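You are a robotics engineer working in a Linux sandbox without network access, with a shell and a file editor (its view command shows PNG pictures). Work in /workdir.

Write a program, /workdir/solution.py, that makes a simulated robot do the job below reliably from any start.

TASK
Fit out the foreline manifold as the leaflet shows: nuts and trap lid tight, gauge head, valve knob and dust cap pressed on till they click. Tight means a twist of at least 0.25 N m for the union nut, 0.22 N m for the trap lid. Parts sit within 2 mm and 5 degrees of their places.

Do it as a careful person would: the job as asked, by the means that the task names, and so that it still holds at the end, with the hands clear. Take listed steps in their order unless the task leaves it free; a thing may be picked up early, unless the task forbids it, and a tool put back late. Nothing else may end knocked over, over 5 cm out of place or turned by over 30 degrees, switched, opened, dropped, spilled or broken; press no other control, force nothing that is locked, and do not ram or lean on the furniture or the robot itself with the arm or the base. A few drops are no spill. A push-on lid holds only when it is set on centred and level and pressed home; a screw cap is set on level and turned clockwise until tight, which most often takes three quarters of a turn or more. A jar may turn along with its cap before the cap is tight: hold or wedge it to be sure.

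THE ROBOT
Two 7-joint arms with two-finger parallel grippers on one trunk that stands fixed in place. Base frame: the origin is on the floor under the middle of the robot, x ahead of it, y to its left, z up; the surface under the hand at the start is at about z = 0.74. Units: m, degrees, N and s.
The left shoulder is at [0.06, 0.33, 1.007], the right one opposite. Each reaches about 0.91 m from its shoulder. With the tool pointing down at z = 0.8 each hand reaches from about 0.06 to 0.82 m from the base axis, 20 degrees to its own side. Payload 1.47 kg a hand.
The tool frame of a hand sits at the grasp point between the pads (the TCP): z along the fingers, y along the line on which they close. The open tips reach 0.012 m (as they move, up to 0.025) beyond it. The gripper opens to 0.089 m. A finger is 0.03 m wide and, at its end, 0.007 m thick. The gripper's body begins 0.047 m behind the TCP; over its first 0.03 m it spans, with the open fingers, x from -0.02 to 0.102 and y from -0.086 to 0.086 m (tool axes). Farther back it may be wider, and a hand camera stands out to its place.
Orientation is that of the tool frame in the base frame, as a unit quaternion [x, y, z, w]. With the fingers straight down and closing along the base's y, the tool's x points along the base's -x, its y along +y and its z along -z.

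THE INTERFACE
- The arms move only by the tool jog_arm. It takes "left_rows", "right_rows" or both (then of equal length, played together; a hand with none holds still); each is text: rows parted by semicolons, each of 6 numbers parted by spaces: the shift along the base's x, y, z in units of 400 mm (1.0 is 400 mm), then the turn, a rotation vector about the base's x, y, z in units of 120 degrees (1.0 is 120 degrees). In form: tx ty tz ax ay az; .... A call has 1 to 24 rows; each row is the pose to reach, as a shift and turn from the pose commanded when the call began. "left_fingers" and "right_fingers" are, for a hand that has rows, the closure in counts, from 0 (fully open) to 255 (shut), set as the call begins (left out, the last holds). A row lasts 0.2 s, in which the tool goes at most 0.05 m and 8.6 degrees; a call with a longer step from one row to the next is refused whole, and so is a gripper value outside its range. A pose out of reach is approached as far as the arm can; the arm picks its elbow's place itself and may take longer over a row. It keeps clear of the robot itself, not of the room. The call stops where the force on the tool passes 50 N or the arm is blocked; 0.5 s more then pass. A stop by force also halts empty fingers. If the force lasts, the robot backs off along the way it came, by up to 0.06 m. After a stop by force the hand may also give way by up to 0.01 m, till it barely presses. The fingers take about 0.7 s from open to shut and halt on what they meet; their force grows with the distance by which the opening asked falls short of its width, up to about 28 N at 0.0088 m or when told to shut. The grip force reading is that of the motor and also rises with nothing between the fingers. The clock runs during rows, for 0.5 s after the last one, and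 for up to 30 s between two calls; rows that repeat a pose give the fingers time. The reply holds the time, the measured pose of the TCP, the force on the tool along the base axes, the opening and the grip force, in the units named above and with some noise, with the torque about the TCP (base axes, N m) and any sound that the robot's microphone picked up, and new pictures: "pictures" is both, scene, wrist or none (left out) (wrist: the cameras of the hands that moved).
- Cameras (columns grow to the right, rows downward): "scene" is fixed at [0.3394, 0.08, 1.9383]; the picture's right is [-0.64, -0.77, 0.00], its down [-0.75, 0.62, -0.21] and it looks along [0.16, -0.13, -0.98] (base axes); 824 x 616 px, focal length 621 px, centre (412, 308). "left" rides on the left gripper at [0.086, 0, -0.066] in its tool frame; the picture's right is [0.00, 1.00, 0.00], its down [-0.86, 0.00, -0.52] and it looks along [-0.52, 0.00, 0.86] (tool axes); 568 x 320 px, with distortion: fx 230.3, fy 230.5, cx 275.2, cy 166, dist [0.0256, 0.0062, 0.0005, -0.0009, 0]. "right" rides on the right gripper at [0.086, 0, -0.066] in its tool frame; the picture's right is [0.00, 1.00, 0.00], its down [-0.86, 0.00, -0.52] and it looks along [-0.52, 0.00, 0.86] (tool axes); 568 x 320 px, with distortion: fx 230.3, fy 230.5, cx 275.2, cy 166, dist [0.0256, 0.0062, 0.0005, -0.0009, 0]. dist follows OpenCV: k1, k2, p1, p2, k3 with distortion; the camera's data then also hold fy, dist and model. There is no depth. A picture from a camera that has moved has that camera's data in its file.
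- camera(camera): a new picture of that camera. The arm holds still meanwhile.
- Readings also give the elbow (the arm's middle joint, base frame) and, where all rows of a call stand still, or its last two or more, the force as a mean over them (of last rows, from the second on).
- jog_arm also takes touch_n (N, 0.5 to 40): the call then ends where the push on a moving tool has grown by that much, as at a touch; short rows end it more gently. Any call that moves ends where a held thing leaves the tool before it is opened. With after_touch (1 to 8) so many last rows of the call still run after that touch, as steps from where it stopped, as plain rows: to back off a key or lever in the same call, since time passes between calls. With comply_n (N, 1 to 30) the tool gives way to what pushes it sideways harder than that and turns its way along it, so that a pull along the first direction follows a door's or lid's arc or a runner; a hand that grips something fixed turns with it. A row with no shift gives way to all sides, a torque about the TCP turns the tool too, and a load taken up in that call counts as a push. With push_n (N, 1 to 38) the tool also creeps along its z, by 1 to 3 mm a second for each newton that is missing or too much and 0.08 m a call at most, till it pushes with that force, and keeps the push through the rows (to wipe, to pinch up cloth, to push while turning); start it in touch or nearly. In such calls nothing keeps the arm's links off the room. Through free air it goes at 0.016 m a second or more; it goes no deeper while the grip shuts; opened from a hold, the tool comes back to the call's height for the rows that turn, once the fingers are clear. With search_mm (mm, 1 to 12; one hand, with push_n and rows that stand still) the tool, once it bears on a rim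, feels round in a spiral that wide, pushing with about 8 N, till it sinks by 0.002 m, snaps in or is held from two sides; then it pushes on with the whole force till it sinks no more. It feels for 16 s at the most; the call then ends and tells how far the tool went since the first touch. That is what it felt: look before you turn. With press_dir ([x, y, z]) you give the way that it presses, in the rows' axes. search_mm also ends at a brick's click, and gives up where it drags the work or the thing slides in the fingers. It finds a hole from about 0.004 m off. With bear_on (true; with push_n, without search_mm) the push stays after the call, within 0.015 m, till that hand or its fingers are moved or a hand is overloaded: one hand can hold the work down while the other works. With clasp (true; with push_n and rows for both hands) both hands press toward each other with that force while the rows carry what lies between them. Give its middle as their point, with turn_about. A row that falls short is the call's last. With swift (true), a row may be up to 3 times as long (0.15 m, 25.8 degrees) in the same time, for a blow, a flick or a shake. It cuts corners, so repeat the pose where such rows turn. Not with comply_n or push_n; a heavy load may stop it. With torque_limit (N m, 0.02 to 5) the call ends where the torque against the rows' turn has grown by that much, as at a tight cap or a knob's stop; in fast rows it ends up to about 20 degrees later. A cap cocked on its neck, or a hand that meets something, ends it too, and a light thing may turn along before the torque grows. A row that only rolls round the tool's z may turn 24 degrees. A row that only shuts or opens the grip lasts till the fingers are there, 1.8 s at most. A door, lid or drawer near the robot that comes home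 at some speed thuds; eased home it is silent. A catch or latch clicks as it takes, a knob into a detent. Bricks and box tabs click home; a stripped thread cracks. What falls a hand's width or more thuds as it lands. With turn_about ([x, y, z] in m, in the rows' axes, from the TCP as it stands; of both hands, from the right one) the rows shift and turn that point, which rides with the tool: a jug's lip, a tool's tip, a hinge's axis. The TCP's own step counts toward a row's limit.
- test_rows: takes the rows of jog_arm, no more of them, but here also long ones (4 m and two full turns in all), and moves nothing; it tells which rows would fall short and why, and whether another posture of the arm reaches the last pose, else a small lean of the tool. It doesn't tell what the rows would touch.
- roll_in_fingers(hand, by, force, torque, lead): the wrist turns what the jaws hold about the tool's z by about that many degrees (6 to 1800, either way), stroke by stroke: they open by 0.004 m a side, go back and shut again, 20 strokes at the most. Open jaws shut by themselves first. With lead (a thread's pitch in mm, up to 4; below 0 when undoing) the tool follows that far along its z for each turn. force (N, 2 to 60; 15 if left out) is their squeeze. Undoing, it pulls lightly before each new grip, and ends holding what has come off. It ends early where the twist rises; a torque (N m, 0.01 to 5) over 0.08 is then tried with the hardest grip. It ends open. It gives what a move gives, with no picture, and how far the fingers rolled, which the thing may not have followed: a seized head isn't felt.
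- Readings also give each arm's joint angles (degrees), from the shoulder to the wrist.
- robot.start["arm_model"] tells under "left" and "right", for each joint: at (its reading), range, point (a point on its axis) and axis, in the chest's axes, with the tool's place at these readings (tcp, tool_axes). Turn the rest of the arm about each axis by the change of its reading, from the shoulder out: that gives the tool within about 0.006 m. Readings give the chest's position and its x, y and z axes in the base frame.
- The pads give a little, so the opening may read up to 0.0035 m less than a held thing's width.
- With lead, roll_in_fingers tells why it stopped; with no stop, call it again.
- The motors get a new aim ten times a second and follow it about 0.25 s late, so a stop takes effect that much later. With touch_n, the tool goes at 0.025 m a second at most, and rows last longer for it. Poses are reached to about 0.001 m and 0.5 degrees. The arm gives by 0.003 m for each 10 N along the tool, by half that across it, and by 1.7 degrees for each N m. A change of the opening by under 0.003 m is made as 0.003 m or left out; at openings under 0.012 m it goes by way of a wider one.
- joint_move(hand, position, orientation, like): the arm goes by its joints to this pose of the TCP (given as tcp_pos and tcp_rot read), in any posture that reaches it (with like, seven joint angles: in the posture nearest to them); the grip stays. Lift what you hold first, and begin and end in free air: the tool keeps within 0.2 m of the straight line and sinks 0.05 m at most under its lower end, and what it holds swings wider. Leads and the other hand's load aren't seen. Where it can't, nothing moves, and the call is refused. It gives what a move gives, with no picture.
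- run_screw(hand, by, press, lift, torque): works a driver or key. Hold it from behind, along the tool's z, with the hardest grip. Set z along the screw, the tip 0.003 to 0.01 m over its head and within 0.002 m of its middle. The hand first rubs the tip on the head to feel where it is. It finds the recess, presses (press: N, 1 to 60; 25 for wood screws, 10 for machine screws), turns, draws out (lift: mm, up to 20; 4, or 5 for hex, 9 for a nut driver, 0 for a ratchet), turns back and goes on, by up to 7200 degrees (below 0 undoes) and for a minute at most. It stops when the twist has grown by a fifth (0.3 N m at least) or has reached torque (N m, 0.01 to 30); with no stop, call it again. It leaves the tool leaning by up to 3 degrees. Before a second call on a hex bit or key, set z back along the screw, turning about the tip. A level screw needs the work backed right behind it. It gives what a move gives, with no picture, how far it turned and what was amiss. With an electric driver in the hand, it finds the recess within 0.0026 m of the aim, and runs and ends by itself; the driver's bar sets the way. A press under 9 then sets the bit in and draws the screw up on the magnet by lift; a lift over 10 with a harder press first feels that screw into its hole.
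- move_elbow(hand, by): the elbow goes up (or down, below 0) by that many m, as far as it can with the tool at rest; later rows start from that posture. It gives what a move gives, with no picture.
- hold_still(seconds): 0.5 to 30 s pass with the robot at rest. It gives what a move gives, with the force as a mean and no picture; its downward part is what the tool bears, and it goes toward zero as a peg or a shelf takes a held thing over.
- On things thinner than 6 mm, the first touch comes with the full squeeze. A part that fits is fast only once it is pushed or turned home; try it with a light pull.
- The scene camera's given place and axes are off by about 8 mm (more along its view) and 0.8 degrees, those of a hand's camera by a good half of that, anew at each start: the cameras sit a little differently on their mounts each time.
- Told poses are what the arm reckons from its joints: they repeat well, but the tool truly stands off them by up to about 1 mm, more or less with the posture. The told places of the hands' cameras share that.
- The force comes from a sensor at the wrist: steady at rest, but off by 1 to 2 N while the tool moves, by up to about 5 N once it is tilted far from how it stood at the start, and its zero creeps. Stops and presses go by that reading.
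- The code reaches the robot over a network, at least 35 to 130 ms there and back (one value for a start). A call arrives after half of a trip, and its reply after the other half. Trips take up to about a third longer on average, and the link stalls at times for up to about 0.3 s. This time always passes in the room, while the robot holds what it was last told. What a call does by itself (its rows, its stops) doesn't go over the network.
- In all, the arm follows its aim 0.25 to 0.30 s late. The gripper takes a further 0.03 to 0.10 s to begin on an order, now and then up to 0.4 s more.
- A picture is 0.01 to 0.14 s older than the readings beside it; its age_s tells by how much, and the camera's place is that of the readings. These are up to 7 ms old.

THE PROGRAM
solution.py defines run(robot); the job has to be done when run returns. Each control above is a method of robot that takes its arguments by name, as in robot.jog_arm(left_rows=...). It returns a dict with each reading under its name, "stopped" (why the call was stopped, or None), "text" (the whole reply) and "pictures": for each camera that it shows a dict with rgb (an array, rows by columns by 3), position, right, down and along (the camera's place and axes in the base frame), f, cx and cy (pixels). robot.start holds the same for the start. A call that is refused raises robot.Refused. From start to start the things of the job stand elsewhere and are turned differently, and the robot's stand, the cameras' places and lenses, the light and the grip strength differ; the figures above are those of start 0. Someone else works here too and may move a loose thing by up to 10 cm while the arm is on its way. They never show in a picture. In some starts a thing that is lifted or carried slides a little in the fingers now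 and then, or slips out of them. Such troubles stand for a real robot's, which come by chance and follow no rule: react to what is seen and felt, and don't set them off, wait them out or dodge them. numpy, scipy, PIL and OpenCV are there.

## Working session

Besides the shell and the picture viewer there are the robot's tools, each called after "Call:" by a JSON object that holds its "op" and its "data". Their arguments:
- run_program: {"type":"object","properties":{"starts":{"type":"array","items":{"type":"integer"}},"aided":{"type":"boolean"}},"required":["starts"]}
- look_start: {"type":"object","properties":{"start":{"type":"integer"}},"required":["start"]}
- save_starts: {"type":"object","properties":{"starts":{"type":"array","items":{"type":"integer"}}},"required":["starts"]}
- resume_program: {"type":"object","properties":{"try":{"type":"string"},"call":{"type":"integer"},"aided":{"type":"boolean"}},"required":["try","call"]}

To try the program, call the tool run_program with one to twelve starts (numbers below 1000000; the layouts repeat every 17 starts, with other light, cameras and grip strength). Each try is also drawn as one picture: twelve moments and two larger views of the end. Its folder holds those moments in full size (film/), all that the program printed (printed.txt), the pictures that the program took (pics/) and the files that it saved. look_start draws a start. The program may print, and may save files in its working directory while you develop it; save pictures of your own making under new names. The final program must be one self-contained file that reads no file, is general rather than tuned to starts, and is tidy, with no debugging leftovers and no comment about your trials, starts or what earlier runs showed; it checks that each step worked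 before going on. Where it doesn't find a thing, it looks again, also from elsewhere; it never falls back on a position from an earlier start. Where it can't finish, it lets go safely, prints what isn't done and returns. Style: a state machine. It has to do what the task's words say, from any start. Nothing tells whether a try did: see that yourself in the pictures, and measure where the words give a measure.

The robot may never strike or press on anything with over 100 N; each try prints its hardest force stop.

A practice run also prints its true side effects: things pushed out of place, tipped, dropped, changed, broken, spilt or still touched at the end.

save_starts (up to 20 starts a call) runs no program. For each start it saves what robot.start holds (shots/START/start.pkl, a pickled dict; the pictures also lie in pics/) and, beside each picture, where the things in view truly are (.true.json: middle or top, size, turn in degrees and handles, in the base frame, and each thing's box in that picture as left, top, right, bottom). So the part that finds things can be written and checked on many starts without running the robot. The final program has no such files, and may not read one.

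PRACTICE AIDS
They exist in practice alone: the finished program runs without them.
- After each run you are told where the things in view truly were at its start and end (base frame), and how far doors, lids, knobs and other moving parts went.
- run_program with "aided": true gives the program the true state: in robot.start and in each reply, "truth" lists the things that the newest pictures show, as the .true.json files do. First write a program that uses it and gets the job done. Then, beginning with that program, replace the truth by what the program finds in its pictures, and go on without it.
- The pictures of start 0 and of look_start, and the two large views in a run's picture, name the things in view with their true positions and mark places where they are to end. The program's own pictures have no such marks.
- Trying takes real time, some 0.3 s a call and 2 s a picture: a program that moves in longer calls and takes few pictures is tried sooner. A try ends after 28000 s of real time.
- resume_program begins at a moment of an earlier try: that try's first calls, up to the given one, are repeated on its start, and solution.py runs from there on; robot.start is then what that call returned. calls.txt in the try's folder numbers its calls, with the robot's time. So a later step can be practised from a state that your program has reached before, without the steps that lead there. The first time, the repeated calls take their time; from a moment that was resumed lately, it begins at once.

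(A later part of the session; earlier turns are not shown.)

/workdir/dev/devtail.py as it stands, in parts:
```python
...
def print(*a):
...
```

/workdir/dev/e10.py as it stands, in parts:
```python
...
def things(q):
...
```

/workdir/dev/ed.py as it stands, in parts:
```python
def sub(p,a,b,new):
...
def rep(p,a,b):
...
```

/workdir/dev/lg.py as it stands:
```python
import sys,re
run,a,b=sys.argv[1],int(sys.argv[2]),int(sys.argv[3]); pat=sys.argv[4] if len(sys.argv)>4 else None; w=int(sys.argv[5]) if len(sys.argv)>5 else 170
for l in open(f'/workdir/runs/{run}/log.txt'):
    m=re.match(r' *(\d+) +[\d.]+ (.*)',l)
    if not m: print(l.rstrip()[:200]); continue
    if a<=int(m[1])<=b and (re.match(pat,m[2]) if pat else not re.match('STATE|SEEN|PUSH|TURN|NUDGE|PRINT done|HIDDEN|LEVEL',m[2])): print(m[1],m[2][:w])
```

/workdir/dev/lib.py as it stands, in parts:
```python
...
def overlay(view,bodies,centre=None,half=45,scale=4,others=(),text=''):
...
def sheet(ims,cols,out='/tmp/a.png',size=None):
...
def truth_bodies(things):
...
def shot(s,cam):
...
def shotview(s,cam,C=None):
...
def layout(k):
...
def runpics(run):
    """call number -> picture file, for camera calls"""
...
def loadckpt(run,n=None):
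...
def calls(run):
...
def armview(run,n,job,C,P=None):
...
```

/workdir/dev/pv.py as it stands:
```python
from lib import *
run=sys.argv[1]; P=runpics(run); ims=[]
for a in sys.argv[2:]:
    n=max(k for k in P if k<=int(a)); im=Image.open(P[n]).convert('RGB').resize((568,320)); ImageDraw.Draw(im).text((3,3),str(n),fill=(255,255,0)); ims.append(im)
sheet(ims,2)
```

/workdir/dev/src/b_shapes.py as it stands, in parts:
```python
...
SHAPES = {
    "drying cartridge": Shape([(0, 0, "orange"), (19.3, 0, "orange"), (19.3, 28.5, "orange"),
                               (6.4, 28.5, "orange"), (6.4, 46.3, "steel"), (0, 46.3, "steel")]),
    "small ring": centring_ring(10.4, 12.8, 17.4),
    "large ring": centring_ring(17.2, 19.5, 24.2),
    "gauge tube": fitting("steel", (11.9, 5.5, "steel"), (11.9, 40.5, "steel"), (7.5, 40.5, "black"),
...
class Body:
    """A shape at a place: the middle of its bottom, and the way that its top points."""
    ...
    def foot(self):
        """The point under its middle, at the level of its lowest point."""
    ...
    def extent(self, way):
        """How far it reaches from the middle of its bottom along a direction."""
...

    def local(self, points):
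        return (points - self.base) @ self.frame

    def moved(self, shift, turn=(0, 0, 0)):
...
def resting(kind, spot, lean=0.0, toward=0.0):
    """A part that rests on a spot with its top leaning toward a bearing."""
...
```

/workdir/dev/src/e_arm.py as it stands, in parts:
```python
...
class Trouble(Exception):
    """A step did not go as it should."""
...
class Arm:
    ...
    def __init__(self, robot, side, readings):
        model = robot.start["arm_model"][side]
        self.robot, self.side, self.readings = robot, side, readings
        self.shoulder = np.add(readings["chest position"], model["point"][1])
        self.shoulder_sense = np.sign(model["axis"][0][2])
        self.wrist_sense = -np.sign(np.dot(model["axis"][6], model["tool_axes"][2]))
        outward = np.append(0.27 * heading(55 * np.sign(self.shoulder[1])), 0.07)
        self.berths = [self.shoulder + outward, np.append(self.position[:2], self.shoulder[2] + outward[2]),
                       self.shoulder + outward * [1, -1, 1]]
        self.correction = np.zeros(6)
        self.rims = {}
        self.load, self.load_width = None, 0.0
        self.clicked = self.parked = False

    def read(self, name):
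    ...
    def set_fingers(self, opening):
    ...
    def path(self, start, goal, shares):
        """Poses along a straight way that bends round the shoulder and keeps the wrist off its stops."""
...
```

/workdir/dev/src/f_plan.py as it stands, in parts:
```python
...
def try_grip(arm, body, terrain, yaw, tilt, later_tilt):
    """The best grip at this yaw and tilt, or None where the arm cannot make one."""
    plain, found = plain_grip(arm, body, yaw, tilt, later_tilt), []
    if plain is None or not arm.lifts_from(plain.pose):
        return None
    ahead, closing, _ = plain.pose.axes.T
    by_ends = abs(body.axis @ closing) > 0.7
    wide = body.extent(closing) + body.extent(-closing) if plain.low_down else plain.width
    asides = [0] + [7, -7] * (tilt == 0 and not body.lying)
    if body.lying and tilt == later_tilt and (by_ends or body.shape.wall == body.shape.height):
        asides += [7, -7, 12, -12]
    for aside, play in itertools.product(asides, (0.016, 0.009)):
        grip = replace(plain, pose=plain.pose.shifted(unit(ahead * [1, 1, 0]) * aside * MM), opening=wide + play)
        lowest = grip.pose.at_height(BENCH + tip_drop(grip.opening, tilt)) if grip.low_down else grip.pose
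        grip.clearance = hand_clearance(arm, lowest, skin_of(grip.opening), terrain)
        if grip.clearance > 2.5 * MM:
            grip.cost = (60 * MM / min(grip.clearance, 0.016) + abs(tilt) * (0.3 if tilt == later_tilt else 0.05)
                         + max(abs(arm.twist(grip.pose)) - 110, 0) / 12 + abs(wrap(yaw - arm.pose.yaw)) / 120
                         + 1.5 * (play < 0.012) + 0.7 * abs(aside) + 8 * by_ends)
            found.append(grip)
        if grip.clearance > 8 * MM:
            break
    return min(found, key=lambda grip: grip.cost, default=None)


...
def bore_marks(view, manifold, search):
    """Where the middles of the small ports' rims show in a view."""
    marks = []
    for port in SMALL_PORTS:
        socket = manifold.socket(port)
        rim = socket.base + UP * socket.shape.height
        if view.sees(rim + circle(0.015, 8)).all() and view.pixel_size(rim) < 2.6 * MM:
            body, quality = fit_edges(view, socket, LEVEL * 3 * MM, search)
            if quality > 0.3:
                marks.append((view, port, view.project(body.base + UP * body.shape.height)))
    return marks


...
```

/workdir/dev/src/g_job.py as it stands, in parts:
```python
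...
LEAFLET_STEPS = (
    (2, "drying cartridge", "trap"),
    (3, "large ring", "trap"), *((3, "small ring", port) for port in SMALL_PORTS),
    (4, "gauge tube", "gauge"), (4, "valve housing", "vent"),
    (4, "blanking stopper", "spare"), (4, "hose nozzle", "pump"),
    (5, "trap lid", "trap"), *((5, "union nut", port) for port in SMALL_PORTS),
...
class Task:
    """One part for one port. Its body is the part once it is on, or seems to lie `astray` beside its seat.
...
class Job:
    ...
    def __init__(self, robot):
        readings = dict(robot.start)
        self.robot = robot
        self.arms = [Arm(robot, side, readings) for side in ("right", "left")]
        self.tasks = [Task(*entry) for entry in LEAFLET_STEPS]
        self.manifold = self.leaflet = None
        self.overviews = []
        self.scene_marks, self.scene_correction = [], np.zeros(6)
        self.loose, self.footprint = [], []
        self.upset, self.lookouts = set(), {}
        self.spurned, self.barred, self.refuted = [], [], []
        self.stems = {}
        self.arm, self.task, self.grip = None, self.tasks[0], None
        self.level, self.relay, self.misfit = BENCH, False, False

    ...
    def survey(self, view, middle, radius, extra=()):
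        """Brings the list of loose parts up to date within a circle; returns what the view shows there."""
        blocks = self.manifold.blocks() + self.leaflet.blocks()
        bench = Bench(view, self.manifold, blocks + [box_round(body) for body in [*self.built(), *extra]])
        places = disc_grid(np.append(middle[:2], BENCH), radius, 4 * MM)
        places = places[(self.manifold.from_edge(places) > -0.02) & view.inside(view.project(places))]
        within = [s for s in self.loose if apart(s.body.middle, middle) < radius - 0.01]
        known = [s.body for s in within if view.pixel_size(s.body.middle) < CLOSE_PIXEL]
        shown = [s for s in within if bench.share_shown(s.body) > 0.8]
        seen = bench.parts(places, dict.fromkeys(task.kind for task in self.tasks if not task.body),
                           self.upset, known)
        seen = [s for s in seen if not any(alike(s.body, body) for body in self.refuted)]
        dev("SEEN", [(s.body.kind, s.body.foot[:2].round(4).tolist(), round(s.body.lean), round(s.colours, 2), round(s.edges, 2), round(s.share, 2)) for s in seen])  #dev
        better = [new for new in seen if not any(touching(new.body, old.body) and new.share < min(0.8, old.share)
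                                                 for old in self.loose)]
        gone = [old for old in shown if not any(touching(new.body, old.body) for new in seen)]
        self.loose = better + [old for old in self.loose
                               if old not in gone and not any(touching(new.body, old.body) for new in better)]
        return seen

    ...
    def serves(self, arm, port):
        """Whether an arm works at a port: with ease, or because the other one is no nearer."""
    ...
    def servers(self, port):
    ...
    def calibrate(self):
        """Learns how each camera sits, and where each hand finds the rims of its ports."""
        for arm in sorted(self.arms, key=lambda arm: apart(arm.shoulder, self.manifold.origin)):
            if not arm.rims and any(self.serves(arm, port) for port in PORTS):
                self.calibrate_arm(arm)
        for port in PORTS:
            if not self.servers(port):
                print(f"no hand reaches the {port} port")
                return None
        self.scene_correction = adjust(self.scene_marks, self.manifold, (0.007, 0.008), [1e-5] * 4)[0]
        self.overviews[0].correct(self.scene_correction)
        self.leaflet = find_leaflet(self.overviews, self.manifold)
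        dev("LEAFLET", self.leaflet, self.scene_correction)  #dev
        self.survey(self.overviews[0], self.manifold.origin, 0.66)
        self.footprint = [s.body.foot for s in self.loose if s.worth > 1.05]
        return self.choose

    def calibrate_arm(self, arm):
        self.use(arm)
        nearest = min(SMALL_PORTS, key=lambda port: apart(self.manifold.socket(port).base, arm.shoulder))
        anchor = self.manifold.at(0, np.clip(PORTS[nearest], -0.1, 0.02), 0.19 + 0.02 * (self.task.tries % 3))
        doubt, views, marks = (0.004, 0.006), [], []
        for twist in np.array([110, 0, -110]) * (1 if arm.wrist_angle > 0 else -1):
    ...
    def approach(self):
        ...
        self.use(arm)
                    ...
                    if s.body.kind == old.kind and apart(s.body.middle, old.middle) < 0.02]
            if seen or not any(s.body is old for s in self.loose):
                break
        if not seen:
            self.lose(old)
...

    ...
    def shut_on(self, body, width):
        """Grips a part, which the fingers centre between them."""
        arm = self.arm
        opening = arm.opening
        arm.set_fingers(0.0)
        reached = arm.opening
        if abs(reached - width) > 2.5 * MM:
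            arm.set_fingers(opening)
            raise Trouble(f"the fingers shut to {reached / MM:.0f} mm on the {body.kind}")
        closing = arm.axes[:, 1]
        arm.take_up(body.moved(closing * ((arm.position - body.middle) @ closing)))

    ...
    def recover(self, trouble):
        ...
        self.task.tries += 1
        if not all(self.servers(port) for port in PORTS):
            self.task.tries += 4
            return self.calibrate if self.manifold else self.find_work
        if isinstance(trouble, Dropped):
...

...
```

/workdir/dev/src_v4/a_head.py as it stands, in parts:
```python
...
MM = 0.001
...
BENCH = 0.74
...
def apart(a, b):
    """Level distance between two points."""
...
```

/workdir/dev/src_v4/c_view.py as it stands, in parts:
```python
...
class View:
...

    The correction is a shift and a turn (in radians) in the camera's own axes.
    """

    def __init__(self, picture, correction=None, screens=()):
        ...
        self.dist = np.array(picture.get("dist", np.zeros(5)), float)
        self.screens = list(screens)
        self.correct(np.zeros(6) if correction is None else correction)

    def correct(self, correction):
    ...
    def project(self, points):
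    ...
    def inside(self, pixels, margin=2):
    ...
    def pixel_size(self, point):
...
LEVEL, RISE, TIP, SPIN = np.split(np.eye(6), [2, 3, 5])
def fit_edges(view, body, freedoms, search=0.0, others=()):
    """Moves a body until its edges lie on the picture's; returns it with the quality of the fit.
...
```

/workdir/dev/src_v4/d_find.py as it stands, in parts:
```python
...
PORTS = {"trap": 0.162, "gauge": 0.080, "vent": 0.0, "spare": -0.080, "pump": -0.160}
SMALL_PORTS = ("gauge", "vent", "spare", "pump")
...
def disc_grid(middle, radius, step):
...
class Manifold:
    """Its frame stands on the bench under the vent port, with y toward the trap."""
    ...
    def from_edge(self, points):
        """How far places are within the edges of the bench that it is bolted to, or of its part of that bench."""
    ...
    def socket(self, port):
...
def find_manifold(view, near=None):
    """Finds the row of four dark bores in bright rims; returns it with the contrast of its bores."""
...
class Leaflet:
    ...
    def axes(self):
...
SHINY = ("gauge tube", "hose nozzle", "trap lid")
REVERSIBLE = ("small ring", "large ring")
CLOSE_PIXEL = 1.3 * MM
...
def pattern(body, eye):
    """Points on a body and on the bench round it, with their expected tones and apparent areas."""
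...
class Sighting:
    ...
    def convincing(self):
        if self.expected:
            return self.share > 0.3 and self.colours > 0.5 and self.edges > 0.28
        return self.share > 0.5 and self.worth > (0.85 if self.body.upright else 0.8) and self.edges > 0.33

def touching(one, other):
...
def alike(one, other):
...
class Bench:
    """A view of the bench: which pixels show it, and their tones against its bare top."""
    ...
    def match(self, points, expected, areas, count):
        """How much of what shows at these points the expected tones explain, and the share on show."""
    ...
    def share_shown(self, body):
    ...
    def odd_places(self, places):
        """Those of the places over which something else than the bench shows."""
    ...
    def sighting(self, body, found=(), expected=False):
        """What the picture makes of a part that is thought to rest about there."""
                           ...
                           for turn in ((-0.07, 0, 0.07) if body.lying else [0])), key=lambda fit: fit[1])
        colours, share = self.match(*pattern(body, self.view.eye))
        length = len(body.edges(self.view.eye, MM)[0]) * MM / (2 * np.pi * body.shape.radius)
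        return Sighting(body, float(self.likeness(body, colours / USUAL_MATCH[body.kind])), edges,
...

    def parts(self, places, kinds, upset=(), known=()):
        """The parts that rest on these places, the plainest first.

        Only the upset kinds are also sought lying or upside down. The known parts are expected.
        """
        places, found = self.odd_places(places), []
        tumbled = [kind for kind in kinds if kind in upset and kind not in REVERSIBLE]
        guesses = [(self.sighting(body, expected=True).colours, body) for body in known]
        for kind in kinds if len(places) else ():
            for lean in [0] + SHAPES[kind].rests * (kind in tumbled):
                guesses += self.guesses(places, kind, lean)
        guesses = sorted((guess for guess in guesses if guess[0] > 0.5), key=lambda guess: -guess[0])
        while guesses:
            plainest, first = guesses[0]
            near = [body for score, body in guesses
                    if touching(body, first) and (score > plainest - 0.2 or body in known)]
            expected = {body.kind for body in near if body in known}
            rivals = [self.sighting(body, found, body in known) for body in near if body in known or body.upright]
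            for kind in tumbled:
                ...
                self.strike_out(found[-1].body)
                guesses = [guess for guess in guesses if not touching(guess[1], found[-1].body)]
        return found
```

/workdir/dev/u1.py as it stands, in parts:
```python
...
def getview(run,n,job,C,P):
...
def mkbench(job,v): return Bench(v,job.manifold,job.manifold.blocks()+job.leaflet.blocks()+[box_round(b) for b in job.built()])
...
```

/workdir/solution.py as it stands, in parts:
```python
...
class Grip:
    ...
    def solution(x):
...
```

View /tmp/a.png

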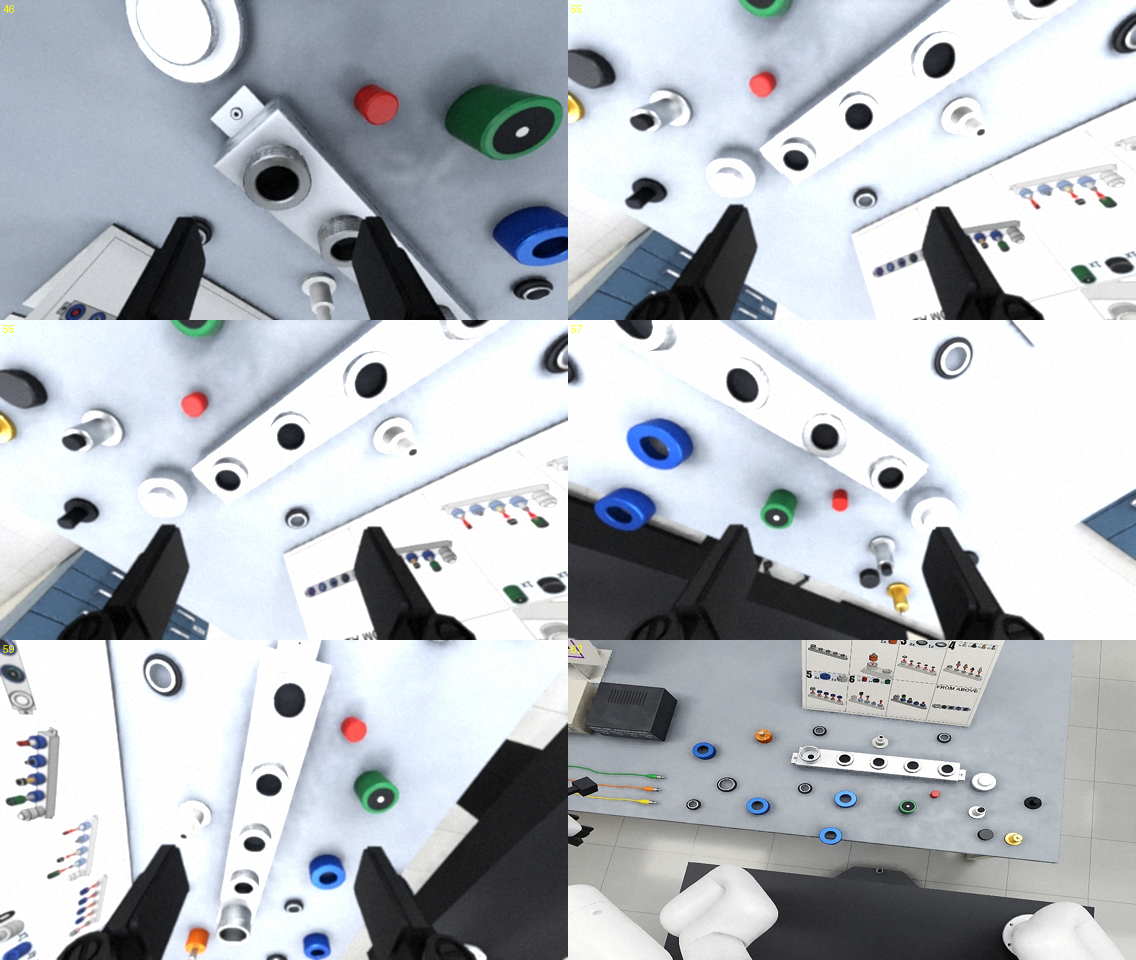

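```bash
cd /workdir/dev; cat > o1.py <<'E'
from lib import *
run='025_start121'; C,P=calls(run),runpics(run); job=loadckpt(run,62)
for n in (6,8,10,55,57,59):
    if n not in P: continue
    v=armview(run,n,job,C,P); g,c=find_manifold(v,job.manifold)
    print(n,round(c,2),(g.origin-job.manifold.origin).round(4),[ (round(fit_edges(v,g.socket(p),LEVEL*3*MM,5*MM)[1],2),round(v.pixel_size(g.socket(p).base)*1e3,1)) for p in SMALL_PORTS], (v.rgb.min(2)>245).mean().round(2))
E
python o1.py; cat > o2.py <<'E'
from lib import *
import glob
for r in sorted(glob.glob('../runs/0[12]*_start*'))+sorted(glob.glob('../shots/*')):
    out=[]
    for cam in ('scene','left','right'):
        f=f'{r}/pics/000_{cam}.png'
        if os.path.exists(f):
            a=np.array(Image.open(f).convert('RGB')); out.append((cam,round(float((a.max(2)>250).mean()),2),int(np.median(a))))
    if any(o[1]>0.15 or o[2]<60 for o in out): print(r,out)
E
python o2.py
```

```text
6 1.07 [0. 0. 0.] [(0.48, 1.1), (0.46, 1.0), (0.49, 1.0), (0.5, 1.1)] 0.04
8 1.02 [0. 0. 0.] [(0.48, 1.1), (0.44, 1.0), (0.52, 1.0), (0.45, 1.1)] 0.01
10 1.63 [0. 0. 0.] [(0.58, 0.9), (0.49, 1.0), (0.51, 1.2), (0.48, 1.4)] 0.0
55 1.01 [-0.0025  0.0025  0.    ] [(0.28, 1.1), (0.24, 1.0), (0.29, 1.0), (0.27, 1.1)] 0.38
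57 1.05 [0.0025 0.0025 0.    ] [(0.42, 1.2), (0.22, 1.0), (0.27, 1.0), (0.27, 1.1)] 0.49
59 1.27 [ 0.0025 -0.005   0.    ] [(0.24, 1.5), (0.24, 1.2), (0.23, 1.1), (0.23, 1.0)] 0.39
../runs/010_start17 [('scene', 0.11, 181), ('left', 0.0, 147), ('right', 0.74, 254)]
../runs/018_start17 [('scene', 0.11, 181), ('left', 0.0, 147), ('right', 0.74, 254)]
../runs/025_start121 [('scene', 0.01, 147), ('left', 0.02, 167), ('right', 0.68, 251)]
../shots/17 [('scene', 0.11, 181), ('left', 0.0, 147), ('right', 0.74, 254)]
```

```bash
cd /workdir/dev; ls ../runs/018_start17/pics | grep -c right; ls ../runs/010_start17/pics | grep -c right; ls ../runs/025_start121/pics | grep right | tr '\n' ' '; python lg.py 025_start121 60 2000 'CHOSE.* right' 200; cat > o3.py <<'E'
from lib import *
run='025_start121'; C,P=calls(run),runpics(run); job=loadckpt(run,62)
job.tasks=[Task(*e) for e in LEAFLET_STEPS]
for n in [n for n in P if 'right' in P[n]]:
    job=loadckpt(run,max(n,62)); v=armview(run,n,job,C,P)
    v.correct(np.zeros(6)); job.loose=[]
    S=job.survey(v,C[n][1],0.25); print(n,[(s.body.kind,s.body.foot[:2].round(3).tolist(),round(s.colours,2),round(s.edges,2)) for s in S])
E
python o3.py
```

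```text
142
8
000_right.json 000_right.png 069_right.json 069_right.png 072_right.json 072_right.png 074_right.json 074_right.png 55 [('valve knob', [0.338, -0.199], 0.98, 0.44), ('dust cap', [0.448, -0.073], 0.98, 0.58), ('gauge tube', [0.406, -0.174], 0.91, 0.41), ('small ring', [0.639, -0.077], 0.87, 0.55)]
57 [('union nut', [0.41, 0.134], 0.95, 0.36), ('dust cap', [0.454, -0.069], 0.97, 0.41), ('gauge head', [0.403, -0.011], 0.96, 0.48), ('valve knob', [0.347, -0.194], 0.82, 0.37), ('small ring', [0.644, -0.076], 0.82, 0.59), ('gauge tube', [0.412, -0.172], 0.69, 0.44)]
59 [('gauge head', [0.404, -0.017], 0.97, 0.42), ('union nut', [0.409, 0.129], 0.91, 0.43), ('dust cap', [0.453, -0.076], 0.95, 0.52), ('small ring', [0.643, -0.081], 0.88, 0.59)]
```

```bash
cd /workdir/dev; python lg.py 018_start17 0 2000 'CAL|CHOSE.* right|PRINT set|PRINT not' 170 | head -50; python - <<'E'
from lib import *
P=runpics('018_start17'); print([n for n in P if 'right' in P[n]])
E
```

```text
10 CAL1 right 9 0.10654748538364345 [ 0.0023 -0.0029  0.      0.0017  0.0002 -0.0005] Manifold(origin=array([ 0.6764, -0.129 ,  0.7401]), angle=0.07125928038757544)
41 CAL2 right 28 0.3023148697213003 [ 0.0035 -0.0036 -0.0009 -0.0036 -0.005  -0.0014] Manifold(origin=array([ 0.6763, -0.129 ,  0.7416]), angle=0.028412593233805752)
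49 CAL1 left 7 0.3045874374341224 [-0.0017 -0.0046 -0.0069 -0.0019 -0.0052 -0.0026] Manifold(origin=array([ 0.6753, -0.1304,  0.7399]), angle=0.016744554409488216)
56 CAL2 left 9 0.09884686376233276 [-0.0021 -0.0042 -0.0071 -0.0016 -0.0033 -0.0049] Manifold(origin=array([ 0.6753, -0.1301,  0.7395]), angle=0.11744529121764213)
125 CHOSE small ring on the gauge port right [ 0.4899 -0.3195  0.74  ] lean 0 yaw 31 tilt 0 clr 17.8 cost 3.8  None
157 PRINT setback: the small ring left the fingers
159 CHOSE small ring on the vent port right [0.4543 0.2059 0.74  ] lean 0 yaw 4 tilt 0 clr 22.4 cost 3.8  None
179 CHOSE small ring on the spare port right [ 0.7656 -0.029   0.74  ] lean 0 yaw 23 tilt 15 clr 13.3 cost 9.9 relay None
181 CHOSE small ring on the spare port right [ 0.7667 -0.0281  0.74  ] lean 0 yaw -7 tilt 20 clr 18.6 cost 10.0 relay None
196 CHOSE small ring on the spare port right [ 0.5403 -0.355   0.74  ] lean 0 yaw -3 tilt 0 clr 31.5 cost 3.8  None
231 CHOSE small ring on the pump port right [0.5554 0.0651 0.74  ] lean 0 yaw 89 tilt 0 clr 16.4 cost 4.4  None
253 CHOSE valve housing on the vent port right [ 0.5755 -0.007   0.74  ] lean 0 yaw 142 tilt 0 clr 16.5 cost 4.2  None
271 CHOSE gauge tube on the gauge port right [ 0.7607 -0.1621  0.74  ] lean 0 yaw 13 tilt 5 clr 17.3 cost 5.9 relay None
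290 CHOSE gauge tube on the gauge port right [ 0.5406 -0.3568  0.74  ] lean 0 yaw -33 tilt 0 clr 48.5 cost 3.8  None
299 PRINT setback: the gauge tube left the fingers
309 CHOSE gauge tube on the gauge port right [ 0.5512 -0.3467  0.74  ] lean 0 yaw -112 tilt 0 clr 32.8 cost 4.0  None
318 PRINT setback: the gauge tube left the fingers
351 PRINT setback: the gauge tube is not to be seen
379 PRINT setback: the gauge tube is not to be seen
406 PRINT setback: the gauge tube is not to be seen
433 PRINT setback: the gauge tube is not to be seen
460 PRINT setback: the gauge tube is not to be seen
461 PRINT not done: gauge tube on the gauge port
461 PRINT not done: blanking stopper on the spare port
461 PRINT not done: hose nozzle on the pump port
461 PRINT not done: trap lid on the trap port
461 PRINT not done: union nut on the gauge port
461 PRINT not done: union nut on the vent port
461 PRINT not done: union nut on the spare port
461 PRINT not done: union nut on the pump port
461 PRINT not done: gauge head on the gauge port
461 PRINT not done: valve knob on the vent port
461 PRINT not done: dust cap on the pump port
[5, 7, 10, 12, 14, 20, 22, 28, 30, 36, 38, 131, 146, 163, 179, 181, 183, 192, 199, 213, 237, 253, 256, 271, 274, 283, 293, 301, 303, 306, 312, 320, 322, 325, 331, 333, 335, 337, 339, 341, 343, 345, 360, 362, 364, 366, 368, 370, 376, 387, 389, 391, 393, 395, 397, 403, 414, 416, 418, 420, 422, 424, 430, 441, 443, 445, 447, 449, 451, 457]
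```

```bash
cd /workdir/dev; python pv.py 018_start17 20 253 271 274 293 306 333 339
```

```text
(no output)
```

View /tmp/a.png

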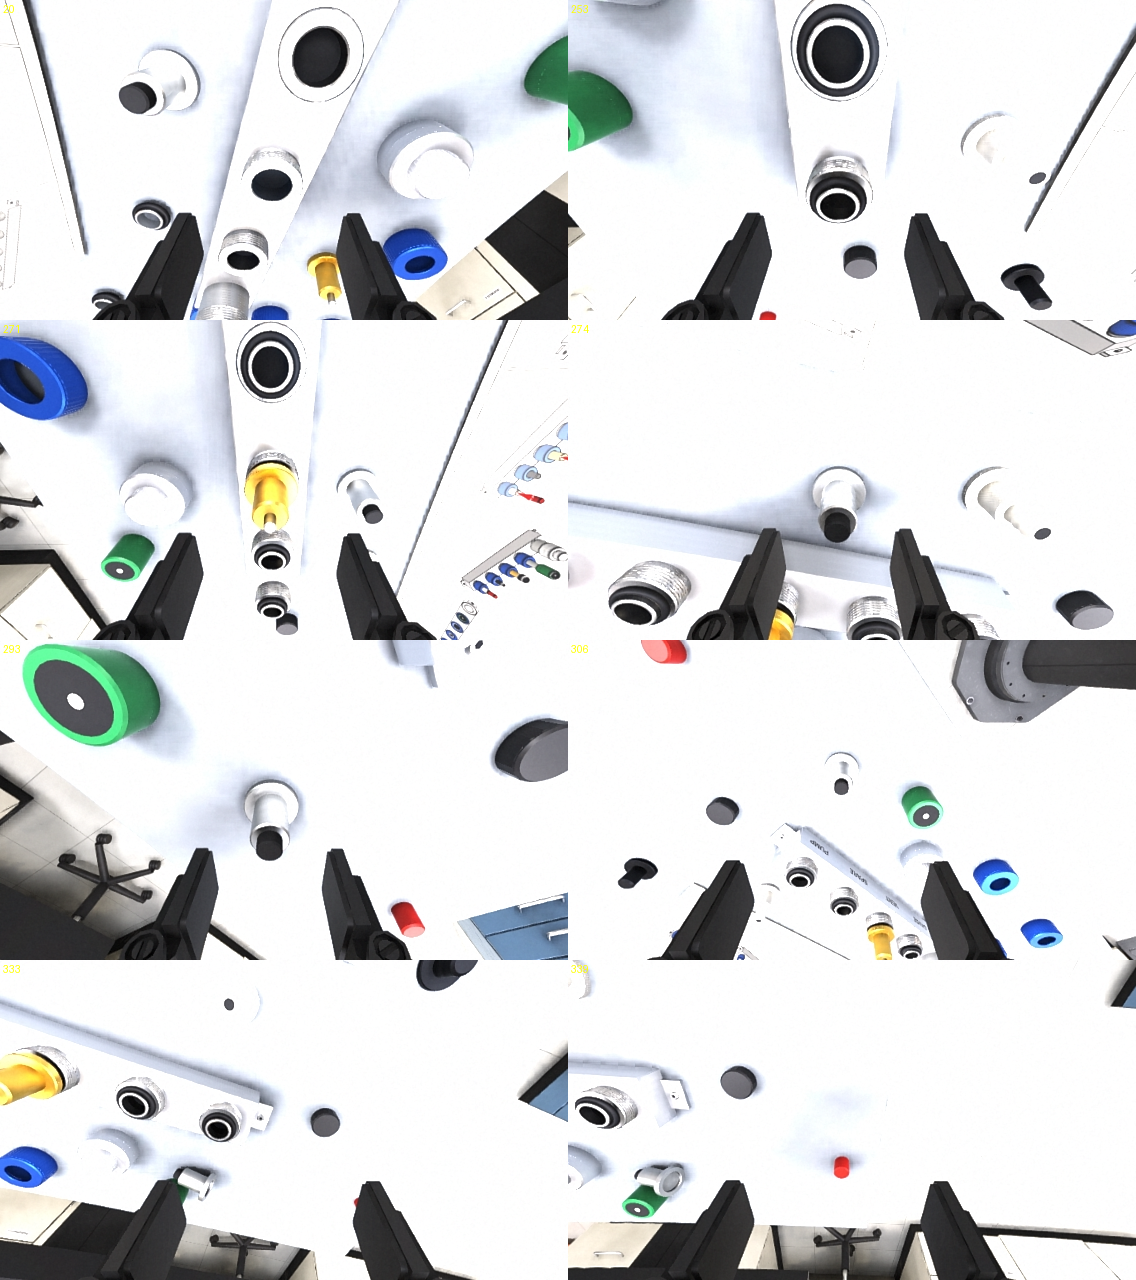

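```bash
cd /workdir/dev; cat > o4.py <<'E'
from lib import *
import types
run='018_start17'; C,P=calls(run),runpics(run)
m,l,zone,blocks=layout(17); m=Manifold(np.array([0.6763,-0.129,0.74]),0.03)
d,th=shot(17,'scene'); T={b.kind:b for b in truth_bodies(th)}
print(pickle.load(open('extra.pkl','rb')).get(0))
v,_=shotview(17,'scene',pickle.load(open('corr.pkl','rb'))); 
S=Bench(v,m,blocks).parts(disc_grid(m.origin,0.4,4*MM),SHINY); T={s.body.kind:s.body for s in S if s.worth>1.05}; print(T)
job=types.SimpleNamespace(arms=[types.SimpleNamespace(side='right',correction=np.array([0.0035,-0.0036,-0.0009,-0.0036,-0.005,-0.0014]))])
for n in [n for n in P if 'right' in P[n] and n<380]:
    v=armview(run,n,job,C,P); B=Bench(v,m,blocks); out=[]
    for k,b in T.items():
        if v.pixel_size(b.middle)<0.95*MM and B.share_shown(b)>0.8:
            s=B.sighting(b,expected=True); out.append((k,round(v.pixel_size(b.middle)*1e3,2),round(s.colours,2),round(s.edges,2),((s.body.base-b.base)[:2]*1e3).round(1).tolist()))
    if out: print(n,(v.rgb.max(2)>250).mean().round(2),out)
E
python o4.py
```

```text
None
{}
```

```bash
cd /workdir/dev; sed -i "s/T={s.body.kind:s.body for s in S if s.worth>1.05}; print(T)/print([(s.body.kind,s.body.foot.round(3),s.worth) for s in S]); T={s.body.kind:s.body for s in S[::-1] if s.worth>0.9}/" o4.py; python o4.py; python -c "
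from lib import *
d,th=shot(17,'scene'); print([(t['name'],t['centre']) for t in th])"; python lg.py 018_start17 0 100 'SEEN' 1500 | head -1
```

```text
None
[]
[('small centring ring', [0.511, 0.255, 0.745]), ('gauge tube', [0.76, -0.162, 0.766]), ('small centring ring', [0.766, -0.029, 0.745]), ('valve housing', [0.574, -0.007, 0.763]), ('small centring ring', [0.49, -0.319, 0.745]), ('blanking stopper', [0.873, -0.435, 0.756]), ('small centring ring', [0.812, 0.136, 0.745]), ('hose nozzle', [0.786, -0.273, 0.765]), ('drying cartridge', [0.756, 0.213, 0.763]), ('large centring ring', [0.67, 0.24, 0.745]), ('union nut', [0.681, 0.109, 0.752]), ('union nut', [0.506, 0.125, 0.752]), ('union nut', [0.501, -0.065, 0.752]), ('union nut', [0.6, 0.121, 0.752]), ('gauge head', [0.51, -0.249, 0.758]), ('valve knob', [0.696, -0.409, 0.748])]
56 SEEN [('hose nozzle', [0.7864, -0.2726], 0, 0.95, 0.6, 1.0), ('gauge tube', [0.7607, -0.1621], 0, 0.97, 0.66, 1.0), ('trap lid', [0.5628, -0.1656], 0, 1.01, 0.55, 1.0), ('union nut', [0.6798, 0.1091], 0, 1.0, 0.77, 0.92), ('blanking stopper', [0.8727, -0.4341], 0, 1.0, 0.73, 1.0), ('drying cartridge', [0.7537, 0.2131], 0, 0.98, 0.7, 1.0), ('small ring', [0.8103, 0.1358], 0, 1.02, 0.82, 1.0), ('valve housing', [0.5741, -0.0074], 0, 0.96, 0.62, 1.0), ('gauge head', [0.5103, -0.2487], 0, 0.95, 0.75, 1.0), ('dust cap', [0.5819, -0.5298], 0, 0.96, 0.73, 1.0), ('union nut', [0.5003, -0.0659], 0, 0.96, 0.76, 1.0), ('union nut', [0.5992, 0.1207], 0, 1.01, 0.78, 1.0), ('valve knob', [0.6965, -0.4092], 0, 0.98, 0.83, 1.0), ('union nut', [0.5053, 0.1243], 0, 0.98, 0.77, 1.0), ('large ring', [0.6685, 0.2397], 0, 0.96, 0.83, 1.0), ('small ring', [0.7656, -0.029], 0, 0.94, 0.85, 1.0), ('small ring', [0.5096, 0.2543], 0, 0.95, 0.84, 1.0), ('small ring',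 [0.4899, -0.3195], 0, 0.95, 0.87, 1.0), ('valve knob', [0.8246, 0.4246], 0, 0.76, 0.35, 1.0)]
```

```bash
cd /workdir/dev; python - <<'E'
s=open('o4.py').read()
a=s.index("print(pickle.load"); b=s.index("job=types")
s=s[:a]+"T={k:Body(k,np.array([x,y,BENCH])) for k,x,y in (('hose nozzle',0.7864,-0.2726),('trap lid',0.5628,-0.1656),('gauge tube',0.7607,-0.1621))}\n"+s[b:]
open('o4.py','w').write(s)
E
python o4.py
```

```text
14 0.75 [('trap lid', 0.94, 0.52, 0.23, [0.7, 1.8])]
20 0.67 [('trap lid', 0.93, 0.68, 0.36, [0.7, 1.7]), ('gauge tube', 0.74, 0.85, 0.49, [1.4, 1.6])]
22 0.7 [('trap lid', 0.94, 0.72, 0.24, [0.9, 1.8])]
28 0.72 [('trap lid', 0.82, 0.66, 0.29, [0.9, 1.2]), ('gauge tube', 0.79, 0.83, 0.4, [1.4, 0.5])]
30 0.75 [('hose nozzle', 0.77, 0.52, 0.18, [1.8, 1.1]), ('gauge tube', 0.93, 0.87, 0.49, [1.3, 1.8])]
36 0.82 [('hose nozzle', 0.92, 0.52, 0.14, [1.8, 1.7])]
38 0.77 [('hose nozzle', 0.87, 0.52, 0.18, [2.1, 0.6])]
179 0.78 [('trap lid', 0.8, 0.52, 0.26, [0.8, 1.6]), ('gauge tube', 0.73, 0.85, 0.44, [1.4, 1.5])]
183 0.74 [('gauge tube', 0.91, 0.87, 0.51, [-0.1, 0.2])]
213 0.68 [('trap lid', 0.82, 0.77, 0.32, [0.8, 1.1]), ('gauge tube', 0.71, 0.84, 0.43, [1.5, 0.3])]
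253 0.75 [('hose nozzle', 0.82, 0.52, 0.17, [2.1, 0.6])]
274 0.79 [('hose nozzle', 0.83, 0.52, 0.26, [0.5, -0.1]), ('gauge tube', 0.67, 0.72, 0.5, [-0.1, 0.5])]
```

```bash
cd /workdir/dev; cp -r src src_v5; cat ed.py; cat > /tmp/e1.py <<'E'
from ed import *
rep(B,'''    def local(self, points):
        return (points - self.base) @ self.frame
''','''    def breadth(self, way):
        return self.extent(way) + self.extent(-way)

    def local(self, points):
        return (points - self.base) @ self.frame
''')
rep(F,"wide = body.extent(closing) + body.extent(-closing) if plain.low_down else plain.width","wide = body.breadth(closing) if plain.low_down else plain.width")
rep(F,"            if quality > 0.3:\n                marks","            if quality > 0.3 * view.clarity:\n                marks")
rep(C,'''        self.screens = list(screens)
''','''        self.screens = list(screens)
        self.clarity = 1 - 0.75 * float((self.rgb.max(2) > 250).mean())
''')
rep(C,'''    The correction is a shift and a turn (in radians) in the camera's own axes.
''','''    The correction is a shift and a turn (in radians) in the camera's own axes. The clarity falls
    below 1 with the glare in the picture, which washes out the edges of pale things.
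''')
rep(D,'''        colours, share = self.match(*pattern(body, self.view.eye))
        length =''','''        edges /= self.view.clarity if expected and body.kind in SHINY else 1
        colours, share = self.match(*pattern(body, self.view.eye))
        length =''')
rep(D,"return self.share > 0.3 and self.colours > 0.5 and self.edges > 0.28","return self.share > 0.3 and max(self.colours, self.edges - 0.05) > 0.5 and self.edges > 0.28")
sub(D,"    def parts(self, places, kinds, upset=(), known=()):","        for kind in kinds if len(places) else ():",'''    def parts(self, places, kinds, upset=(), known=()):
        """The parts that rest on these places, the plainest first.

        Only the upset kinds are also sought lying or upside down. The known parts are expected.
        A part that stands close beside a plainer one shows once that is struck out.
        """
        found = []
        self.add_parts(found, places, kinds, upset, known)
        if found:
            gaps = np.min([np.linalg.norm(places - s.body.foot, axis=1) - s.body.spread for s in found], 0)
            self.add_parts(found, places[(gaps > 0.008) & (gaps < 0.055)], kinds, upset, ())
        return found

    def add_parts(self, found, places, kinds, upset, known):
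        places = self.odd_places(places)
        tumbled = [kind for kind in kinds if kind in upset and kind not in REVERSIBLE]
        guesses = [(max(s.colours, s.edges), body) for body in known for s in [self.sighting(body, expected=True)]]
''')
rep(D,'''                guesses = [guess for guess in guesses if not touching(guess[1], found[-1].body)]
        return found''','''                guesses = [guess for guess in guesses if not touching(guess[1], found[-1].body)]''')
rep(D,'''        guesses = sorted((guess for guess in guesses if guess[0] > 0.5), key=lambda guess: -guess[0])
''','''        guesses = sorted((guess for guess in guesses if guess[0] > 0.5
                          and not any(touching(guess[1], s.body) for s in found)), key=lambda guess: -guess[0])
''')
rep(G,"seen = [s for s in seen if not any(alike(s.body, body) for body in self.refuted)]","seen = [s for s in seen if s.worth > 1.1 or not any(alike(s.body, body) for body in self.refuted)]")
rep(G,'''            if seen or not any(s.body is old for s in self.loose):
                break
''','''            if seen:
                break
''')
rep(G,'''        arm = self.arm
        opening = arm.opening
        arm.set_fingers(0.0)
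        reached = arm.opening
        if abs(reached - width) > 2.5 * MM:
            arm.set_fingers(opening)
            raise Trouble(f"the fingers shut to {reached / MM:.0f} mm on the {body.kind}")
        closing = arm.axes[:, 1]
''','''        arm = self.arm
        opening, closing = arm.opening, arm.axes[:, 1]
        most = body.breadth(closing) if abs(body.axis @ closing) > 0.7 else width
        arm.set_fingers(0.0)
        reached = arm.opening
        if not width - 2.5 * MM < reached < most + 2.5 * MM:
            arm.set_fingers(opening)
            raise Trouble(f"the fingers shut to {reached / MM:.0f} mm on the {body.kind}")
''')
rep(G,'''            if not arm.rims and any(self.serves(arm, port) for port in PORTS):
                self.calibrate_arm(arm)
''','''            if not arm.rims and arm.calibrations < 3 and any(self.serves(arm, port) for port in PORTS):
                arm.calibrations += 1
                self.calibrate_arm(arm)
''')
rep(G,"0.19 + 0.02 * (self.task.tries % 3))","0.17 + 0.02 * arm.calibrations)")
rep(G,'''        self.footprint = [s.body.foot for s in self.loose if s.worth > 1.05]
        return self.choose''','''        self.footprint = [s.body.foot for s in self.loose if s.worth > 1.05]
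        self.calibrated = True
        return self.choose''')
rep(G,"        self.overviews = []\n","        self.overviews, self.calibrated = [], False\n")
rep(G,'''        if not all(self.servers(port) for port in PORTS):
            self.task.tries += 4
            return''','''        if not self.calibrated:
            return''')
rep(E,"        self.correction = np.zeros(6)\n","        self.correction, self.calibrations = np.zeros(6), 0\n")
E
PYTHONPATH=. python /tmp/e1.py; sed -n '/def parts/,$p' src/d_find.py; python -c "
from lib import *
for k in ['gauge tube','valve housing','blanking stopper','hose nozzle','drying cartridge','trap lid','gauge head','union nut','dust cap','valve knob']:
    print(k,[(l,round(resting(k,np.zeros(3),l,0).breadth(np.array([1.,0,0]))*1e3,1)) for l in SHAPES[k].rests],SHAPES[k].height)"
```

```text
def sub(p,a,b,new):
    s=open(p).read(); i=s.index(a); j=s.index(b,i); open(p,'w').write(s[:i]+new+s[j:])
def rep(p,a,b):
    s=open(p).read(); assert s.count(a)==1,(a,s.count(a)); open(p,'w').write(s.replace(a,b))
A,B,C,D,E,F,G=('src/'+n+'.py' for n in 'a_head b_shapes c_view d_find e_arm f_plan g_job'.split())
    def parts(self, places, kinds, upset=(), known=()):
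        """The parts that rest on these places, the plainest first.

        Only the upset kinds are also sought lying or upside down. The known parts are expected.
        A part that stands close beside a plainer one shows once that is struck out.
        """
        found = []
        self.add_parts(found, places, kinds, upset, known)
        if found:
            gaps = np.min([np.linalg.norm(places - s.body.foot, axis=1) - s.body.spread for s in found], 0)
            self.add_parts(found, places[(gaps > 0.008) & (gaps < 0.055)], kinds, upset, ())
        return found

    def add_parts(self, found, places, kinds, upset, known):
        places = self.odd_places(places)
        tumbled = [kind for kind in kinds if kind in upset and kind not in REVERSIBLE]
        guesses = [(max(s.colours, s.edges), body) for body in known for s in [self.sighting(body, expected=True)]]
        for kind in kinds if len(places) else ():
            for lean in [0] + SHAPES[kind].rests * (kind in tumbled):
                guesses += self.guesses(places, kind, lean)
        guesses = sorted((guess for guess in guesses if guess[0] > 0.5
                          and not any(touching(guess[1], s.body) for s in found)), key=lambda guess: -guess[0])
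        while guesses:
            plainest, first = guesses[0]
            near = [body for score, body in guesses
                    if touching(body, first) and (score > plainest - 0.2 or body in known)]
            expected = {body.kind for body in near if body in known}
            rivals = [self.sighting(body, found, body in known) for body in near if body in known or body.upright]
            for kind in tumbled:
                rivals += [self.sighting(body, found, kind in expected)
                           for body in self.poses_near([body for body in near if body.kind == kind])]
            rivals = [rival for rival in rivals if rival.convincing and not (
                rival.body.lying and self.manifold.from_edge(rival.body.foot) < 0.6 * rival.body.spread)]
            guesses = [guess for guess in guesses if guess[1] not in near]
            if rivals:
                best = max(rivals, key=lambda rival: rival.worth + 0.04 * rival.expected)
                twins = [rival for rival in rivals if rival.body.kind == best.body.kind]
                found.append(max(twins, key=lambda twin: twin.evidence + 0.02 * any(
                    alike(body, twin.body) for body in known)))
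                self.strike_out(found[-1].body)
                guesses = [guess for guess in guesses if not touching(guess[1], found[-1].body)]
gauge tube [(103, 56.1), (180, 39.6)] 0.0513
valve housing [(105, 50.3)] 0.045700000000000005
blanking stopper [(111, 39.5), (180, 39.6)] 0.031
hose nozzle [(106, 56.3), (180, 39.6)] 0.051000000000000004
drying cartridge [(90, 46.3), (126, 52.6), (180, 38.6)] 0.0463
trap lid [(129, 60.1), (180, 57.6)] 0.040299999999999996
gauge head [(90, 36.0), (180, 39.2)] 0.036000000000000004
union nut [(90, 24.0), (180, 51.8)] 0.024
dust cap [(90, 22.6), (180, 20.6)] 0.022600000000000002
valve knob [(90, 15.0), (180, 34.0)] 0.015
```

```bash
cd /workdir/dev; cat > o5.py <<'E'
from u1 import *
import re
part=int(sys.argv[1]); ims=[]; t1=t2=0; N=0
runs=sorted(os.path.basename(r) for r in glob.glob('../runs/02[45]_start*'))[part::2]
for run in runs:
    C,P=calls(run),runpics(run)
    ns=[int(l.split()[0]) for l in open(f'../runs/{run}/log.txt') if ' SEEN ' in l[:20]]
    for n in [n for n in ns if n in P][::2][:22]:
        try: job=loadckpt(run,n-1)
        except Exception as e: print(run,n,e); continue
        v=getview(run,n,job,C,P); B=mkbench(job,v); scene='scene' in P[n]
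        if scene: continue
        mid=C[n][1]; pl=disc_grid(np.append(mid[:2],BENCH),0.15,4*MM); pl=pl[(job.manifold.from_edge(pl)>-0.02)&v.inside(v.project(pl))]
        kinds=dict.fromkeys(t.kind for t in job.tasks if not t.body); known=[s.body for s in job.loose if apart(s.body.middle,mid)<0.14 and v.pixel_size(s.body.middle)<CLOSE_PIXEL]
        found=[]; t=time.time(); B.add_parts(found,pl,kinds,job.upset,known); t1+=time.time()-t; k=len(found); N+=1
        if found:
            t=time.time(); gaps=np.min([np.linalg.norm(pl-s.body.foot,axis=1)-s.body.spread for s in found],0); B.add_parts(found,pl[(gaps>0.008)&(gaps<0.055)],kinds,job.upset,()); t2+=time.time()-t
        for s in found[k:]:
            print(run,n,s.body.kind,s.body.foot[:2].round(3),round(s.body.lean),round(s.colours,2),round(s.edges,2),round(s.share,2),flush=True)
            ims.append(overlay(v,[s.body],half=int(0.06/v.pixel_size(s.body.middle)),scale=3,text=f'{run[-3:]} {n} {s.body.kind}'))
print(N,t1/N,t2/N)
if ims: sheet(ims[:24],6,out=f'/tmp/a{part}.png',size=200)
E
head -c 300 ../runs/025_start117/log.txt; (timeout 560 python o5.py 0 > /tmp/o0.txt 2>&1 & timeout 560 python o5.py 1 > /tmp/o1.txt 2>&1; wait); cat /tmp/o0.txt /tmp/o1.txt
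```

```text
   0    0.0 STATE find_work drying cartridge on the trap port None
   1    3.5 JUMP right [-53.9 -41.   -0.8 133.7  -0.3  87.1 -89.3] [-0.0003  0.0001 -0.0002]
   2    6.9 JUMP left [-53.9 -40.9  -0.8 133.7  -0.3  87.1 -89.4] [-0.0002 -0.0001 -0.0004]
   2    6.9 HIDDEN [0.0]
   3    6.9 MANIFOLD Ma199 0.7053667852027932 0.10034722658857029
024_start109 288 valve knob [ 0.425 -0.447] 0 0.78 0.34 0.84
025_start113 501 gauge tube [ 0.643 -0.294] 103 0.71 0.47 0.96
025_start117 179 small ring [0.566 0.194] 0 1.01 0.76 1.0
025_start117 319 small ring [0.566 0.194] 0 0.98 0.77 1.0
191 0.8020824025438719 0.1634147329480236
```

```bash
cd /workdir/dev; ls /tmp/a0.png /tmp/a1.png; python lg.py 024_start109 0 300 'SEEN' 2000 | head -1 | tr ')' '\n' | grep knob; python lg.py 024_start109 286 290 'SEEN' 600; python pv.py 024_start109 288; git -C /workdir status 2>/dev/null | head -1; diff -rq src src_v5
```

```text
/tmp/a1.png
, ('valve knob', [0.4703, -0.4544], 0, 0.96, 0.8, 1.0
, ('valve knob', [0.8381, 0.4417], 0, 0.76, 0.35, 1.0
288 SEEN [('dust cap', [0.5055, -0.3959], 0, 1.01, 0.68, 0.77), ('valve knob', [0.4724, -0.4544], 0, 0.99, 0.46, 1.0), ('blanking stopper', [0.573, -0.4352], 0, 0.98, 0.44, 1.0), ('trap lid', [0.6755, -0.4578], 0, 0.83, 0.65, 0.32)]
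Files src/b_shapes.py and src_v5/b_shapes.py differ
Files src/c_view.py and src_v5/c_view.py differ
Files src/d_find.py and src_v5/d_find.py differ
Files src/e_arm.py and src_v5/e_arm.py differ
Files src/f_plan.py and src_v5/f_plan.py differ
Files src/g_job.py and src_v5/g_job.py differls: cannot access '/tmp/a0.png': No such file or directory
```

View /tmp/a1.png

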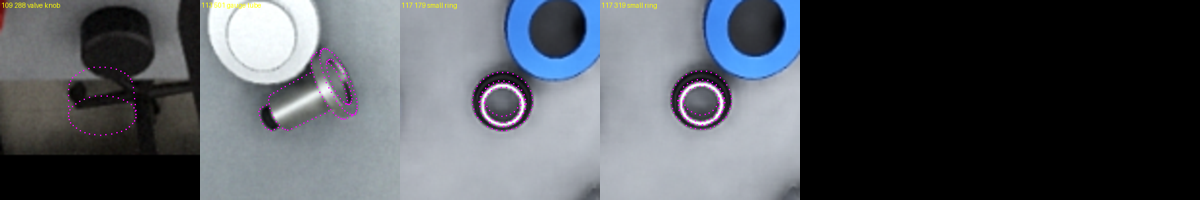

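```bash
cd /workdir/dev; python build.py dev; python -c "import ast;ast.parse(open('../solution.py').read())"; wc -l ../solution.py
```

```text
2431 lines
2431 ../solution.py
```

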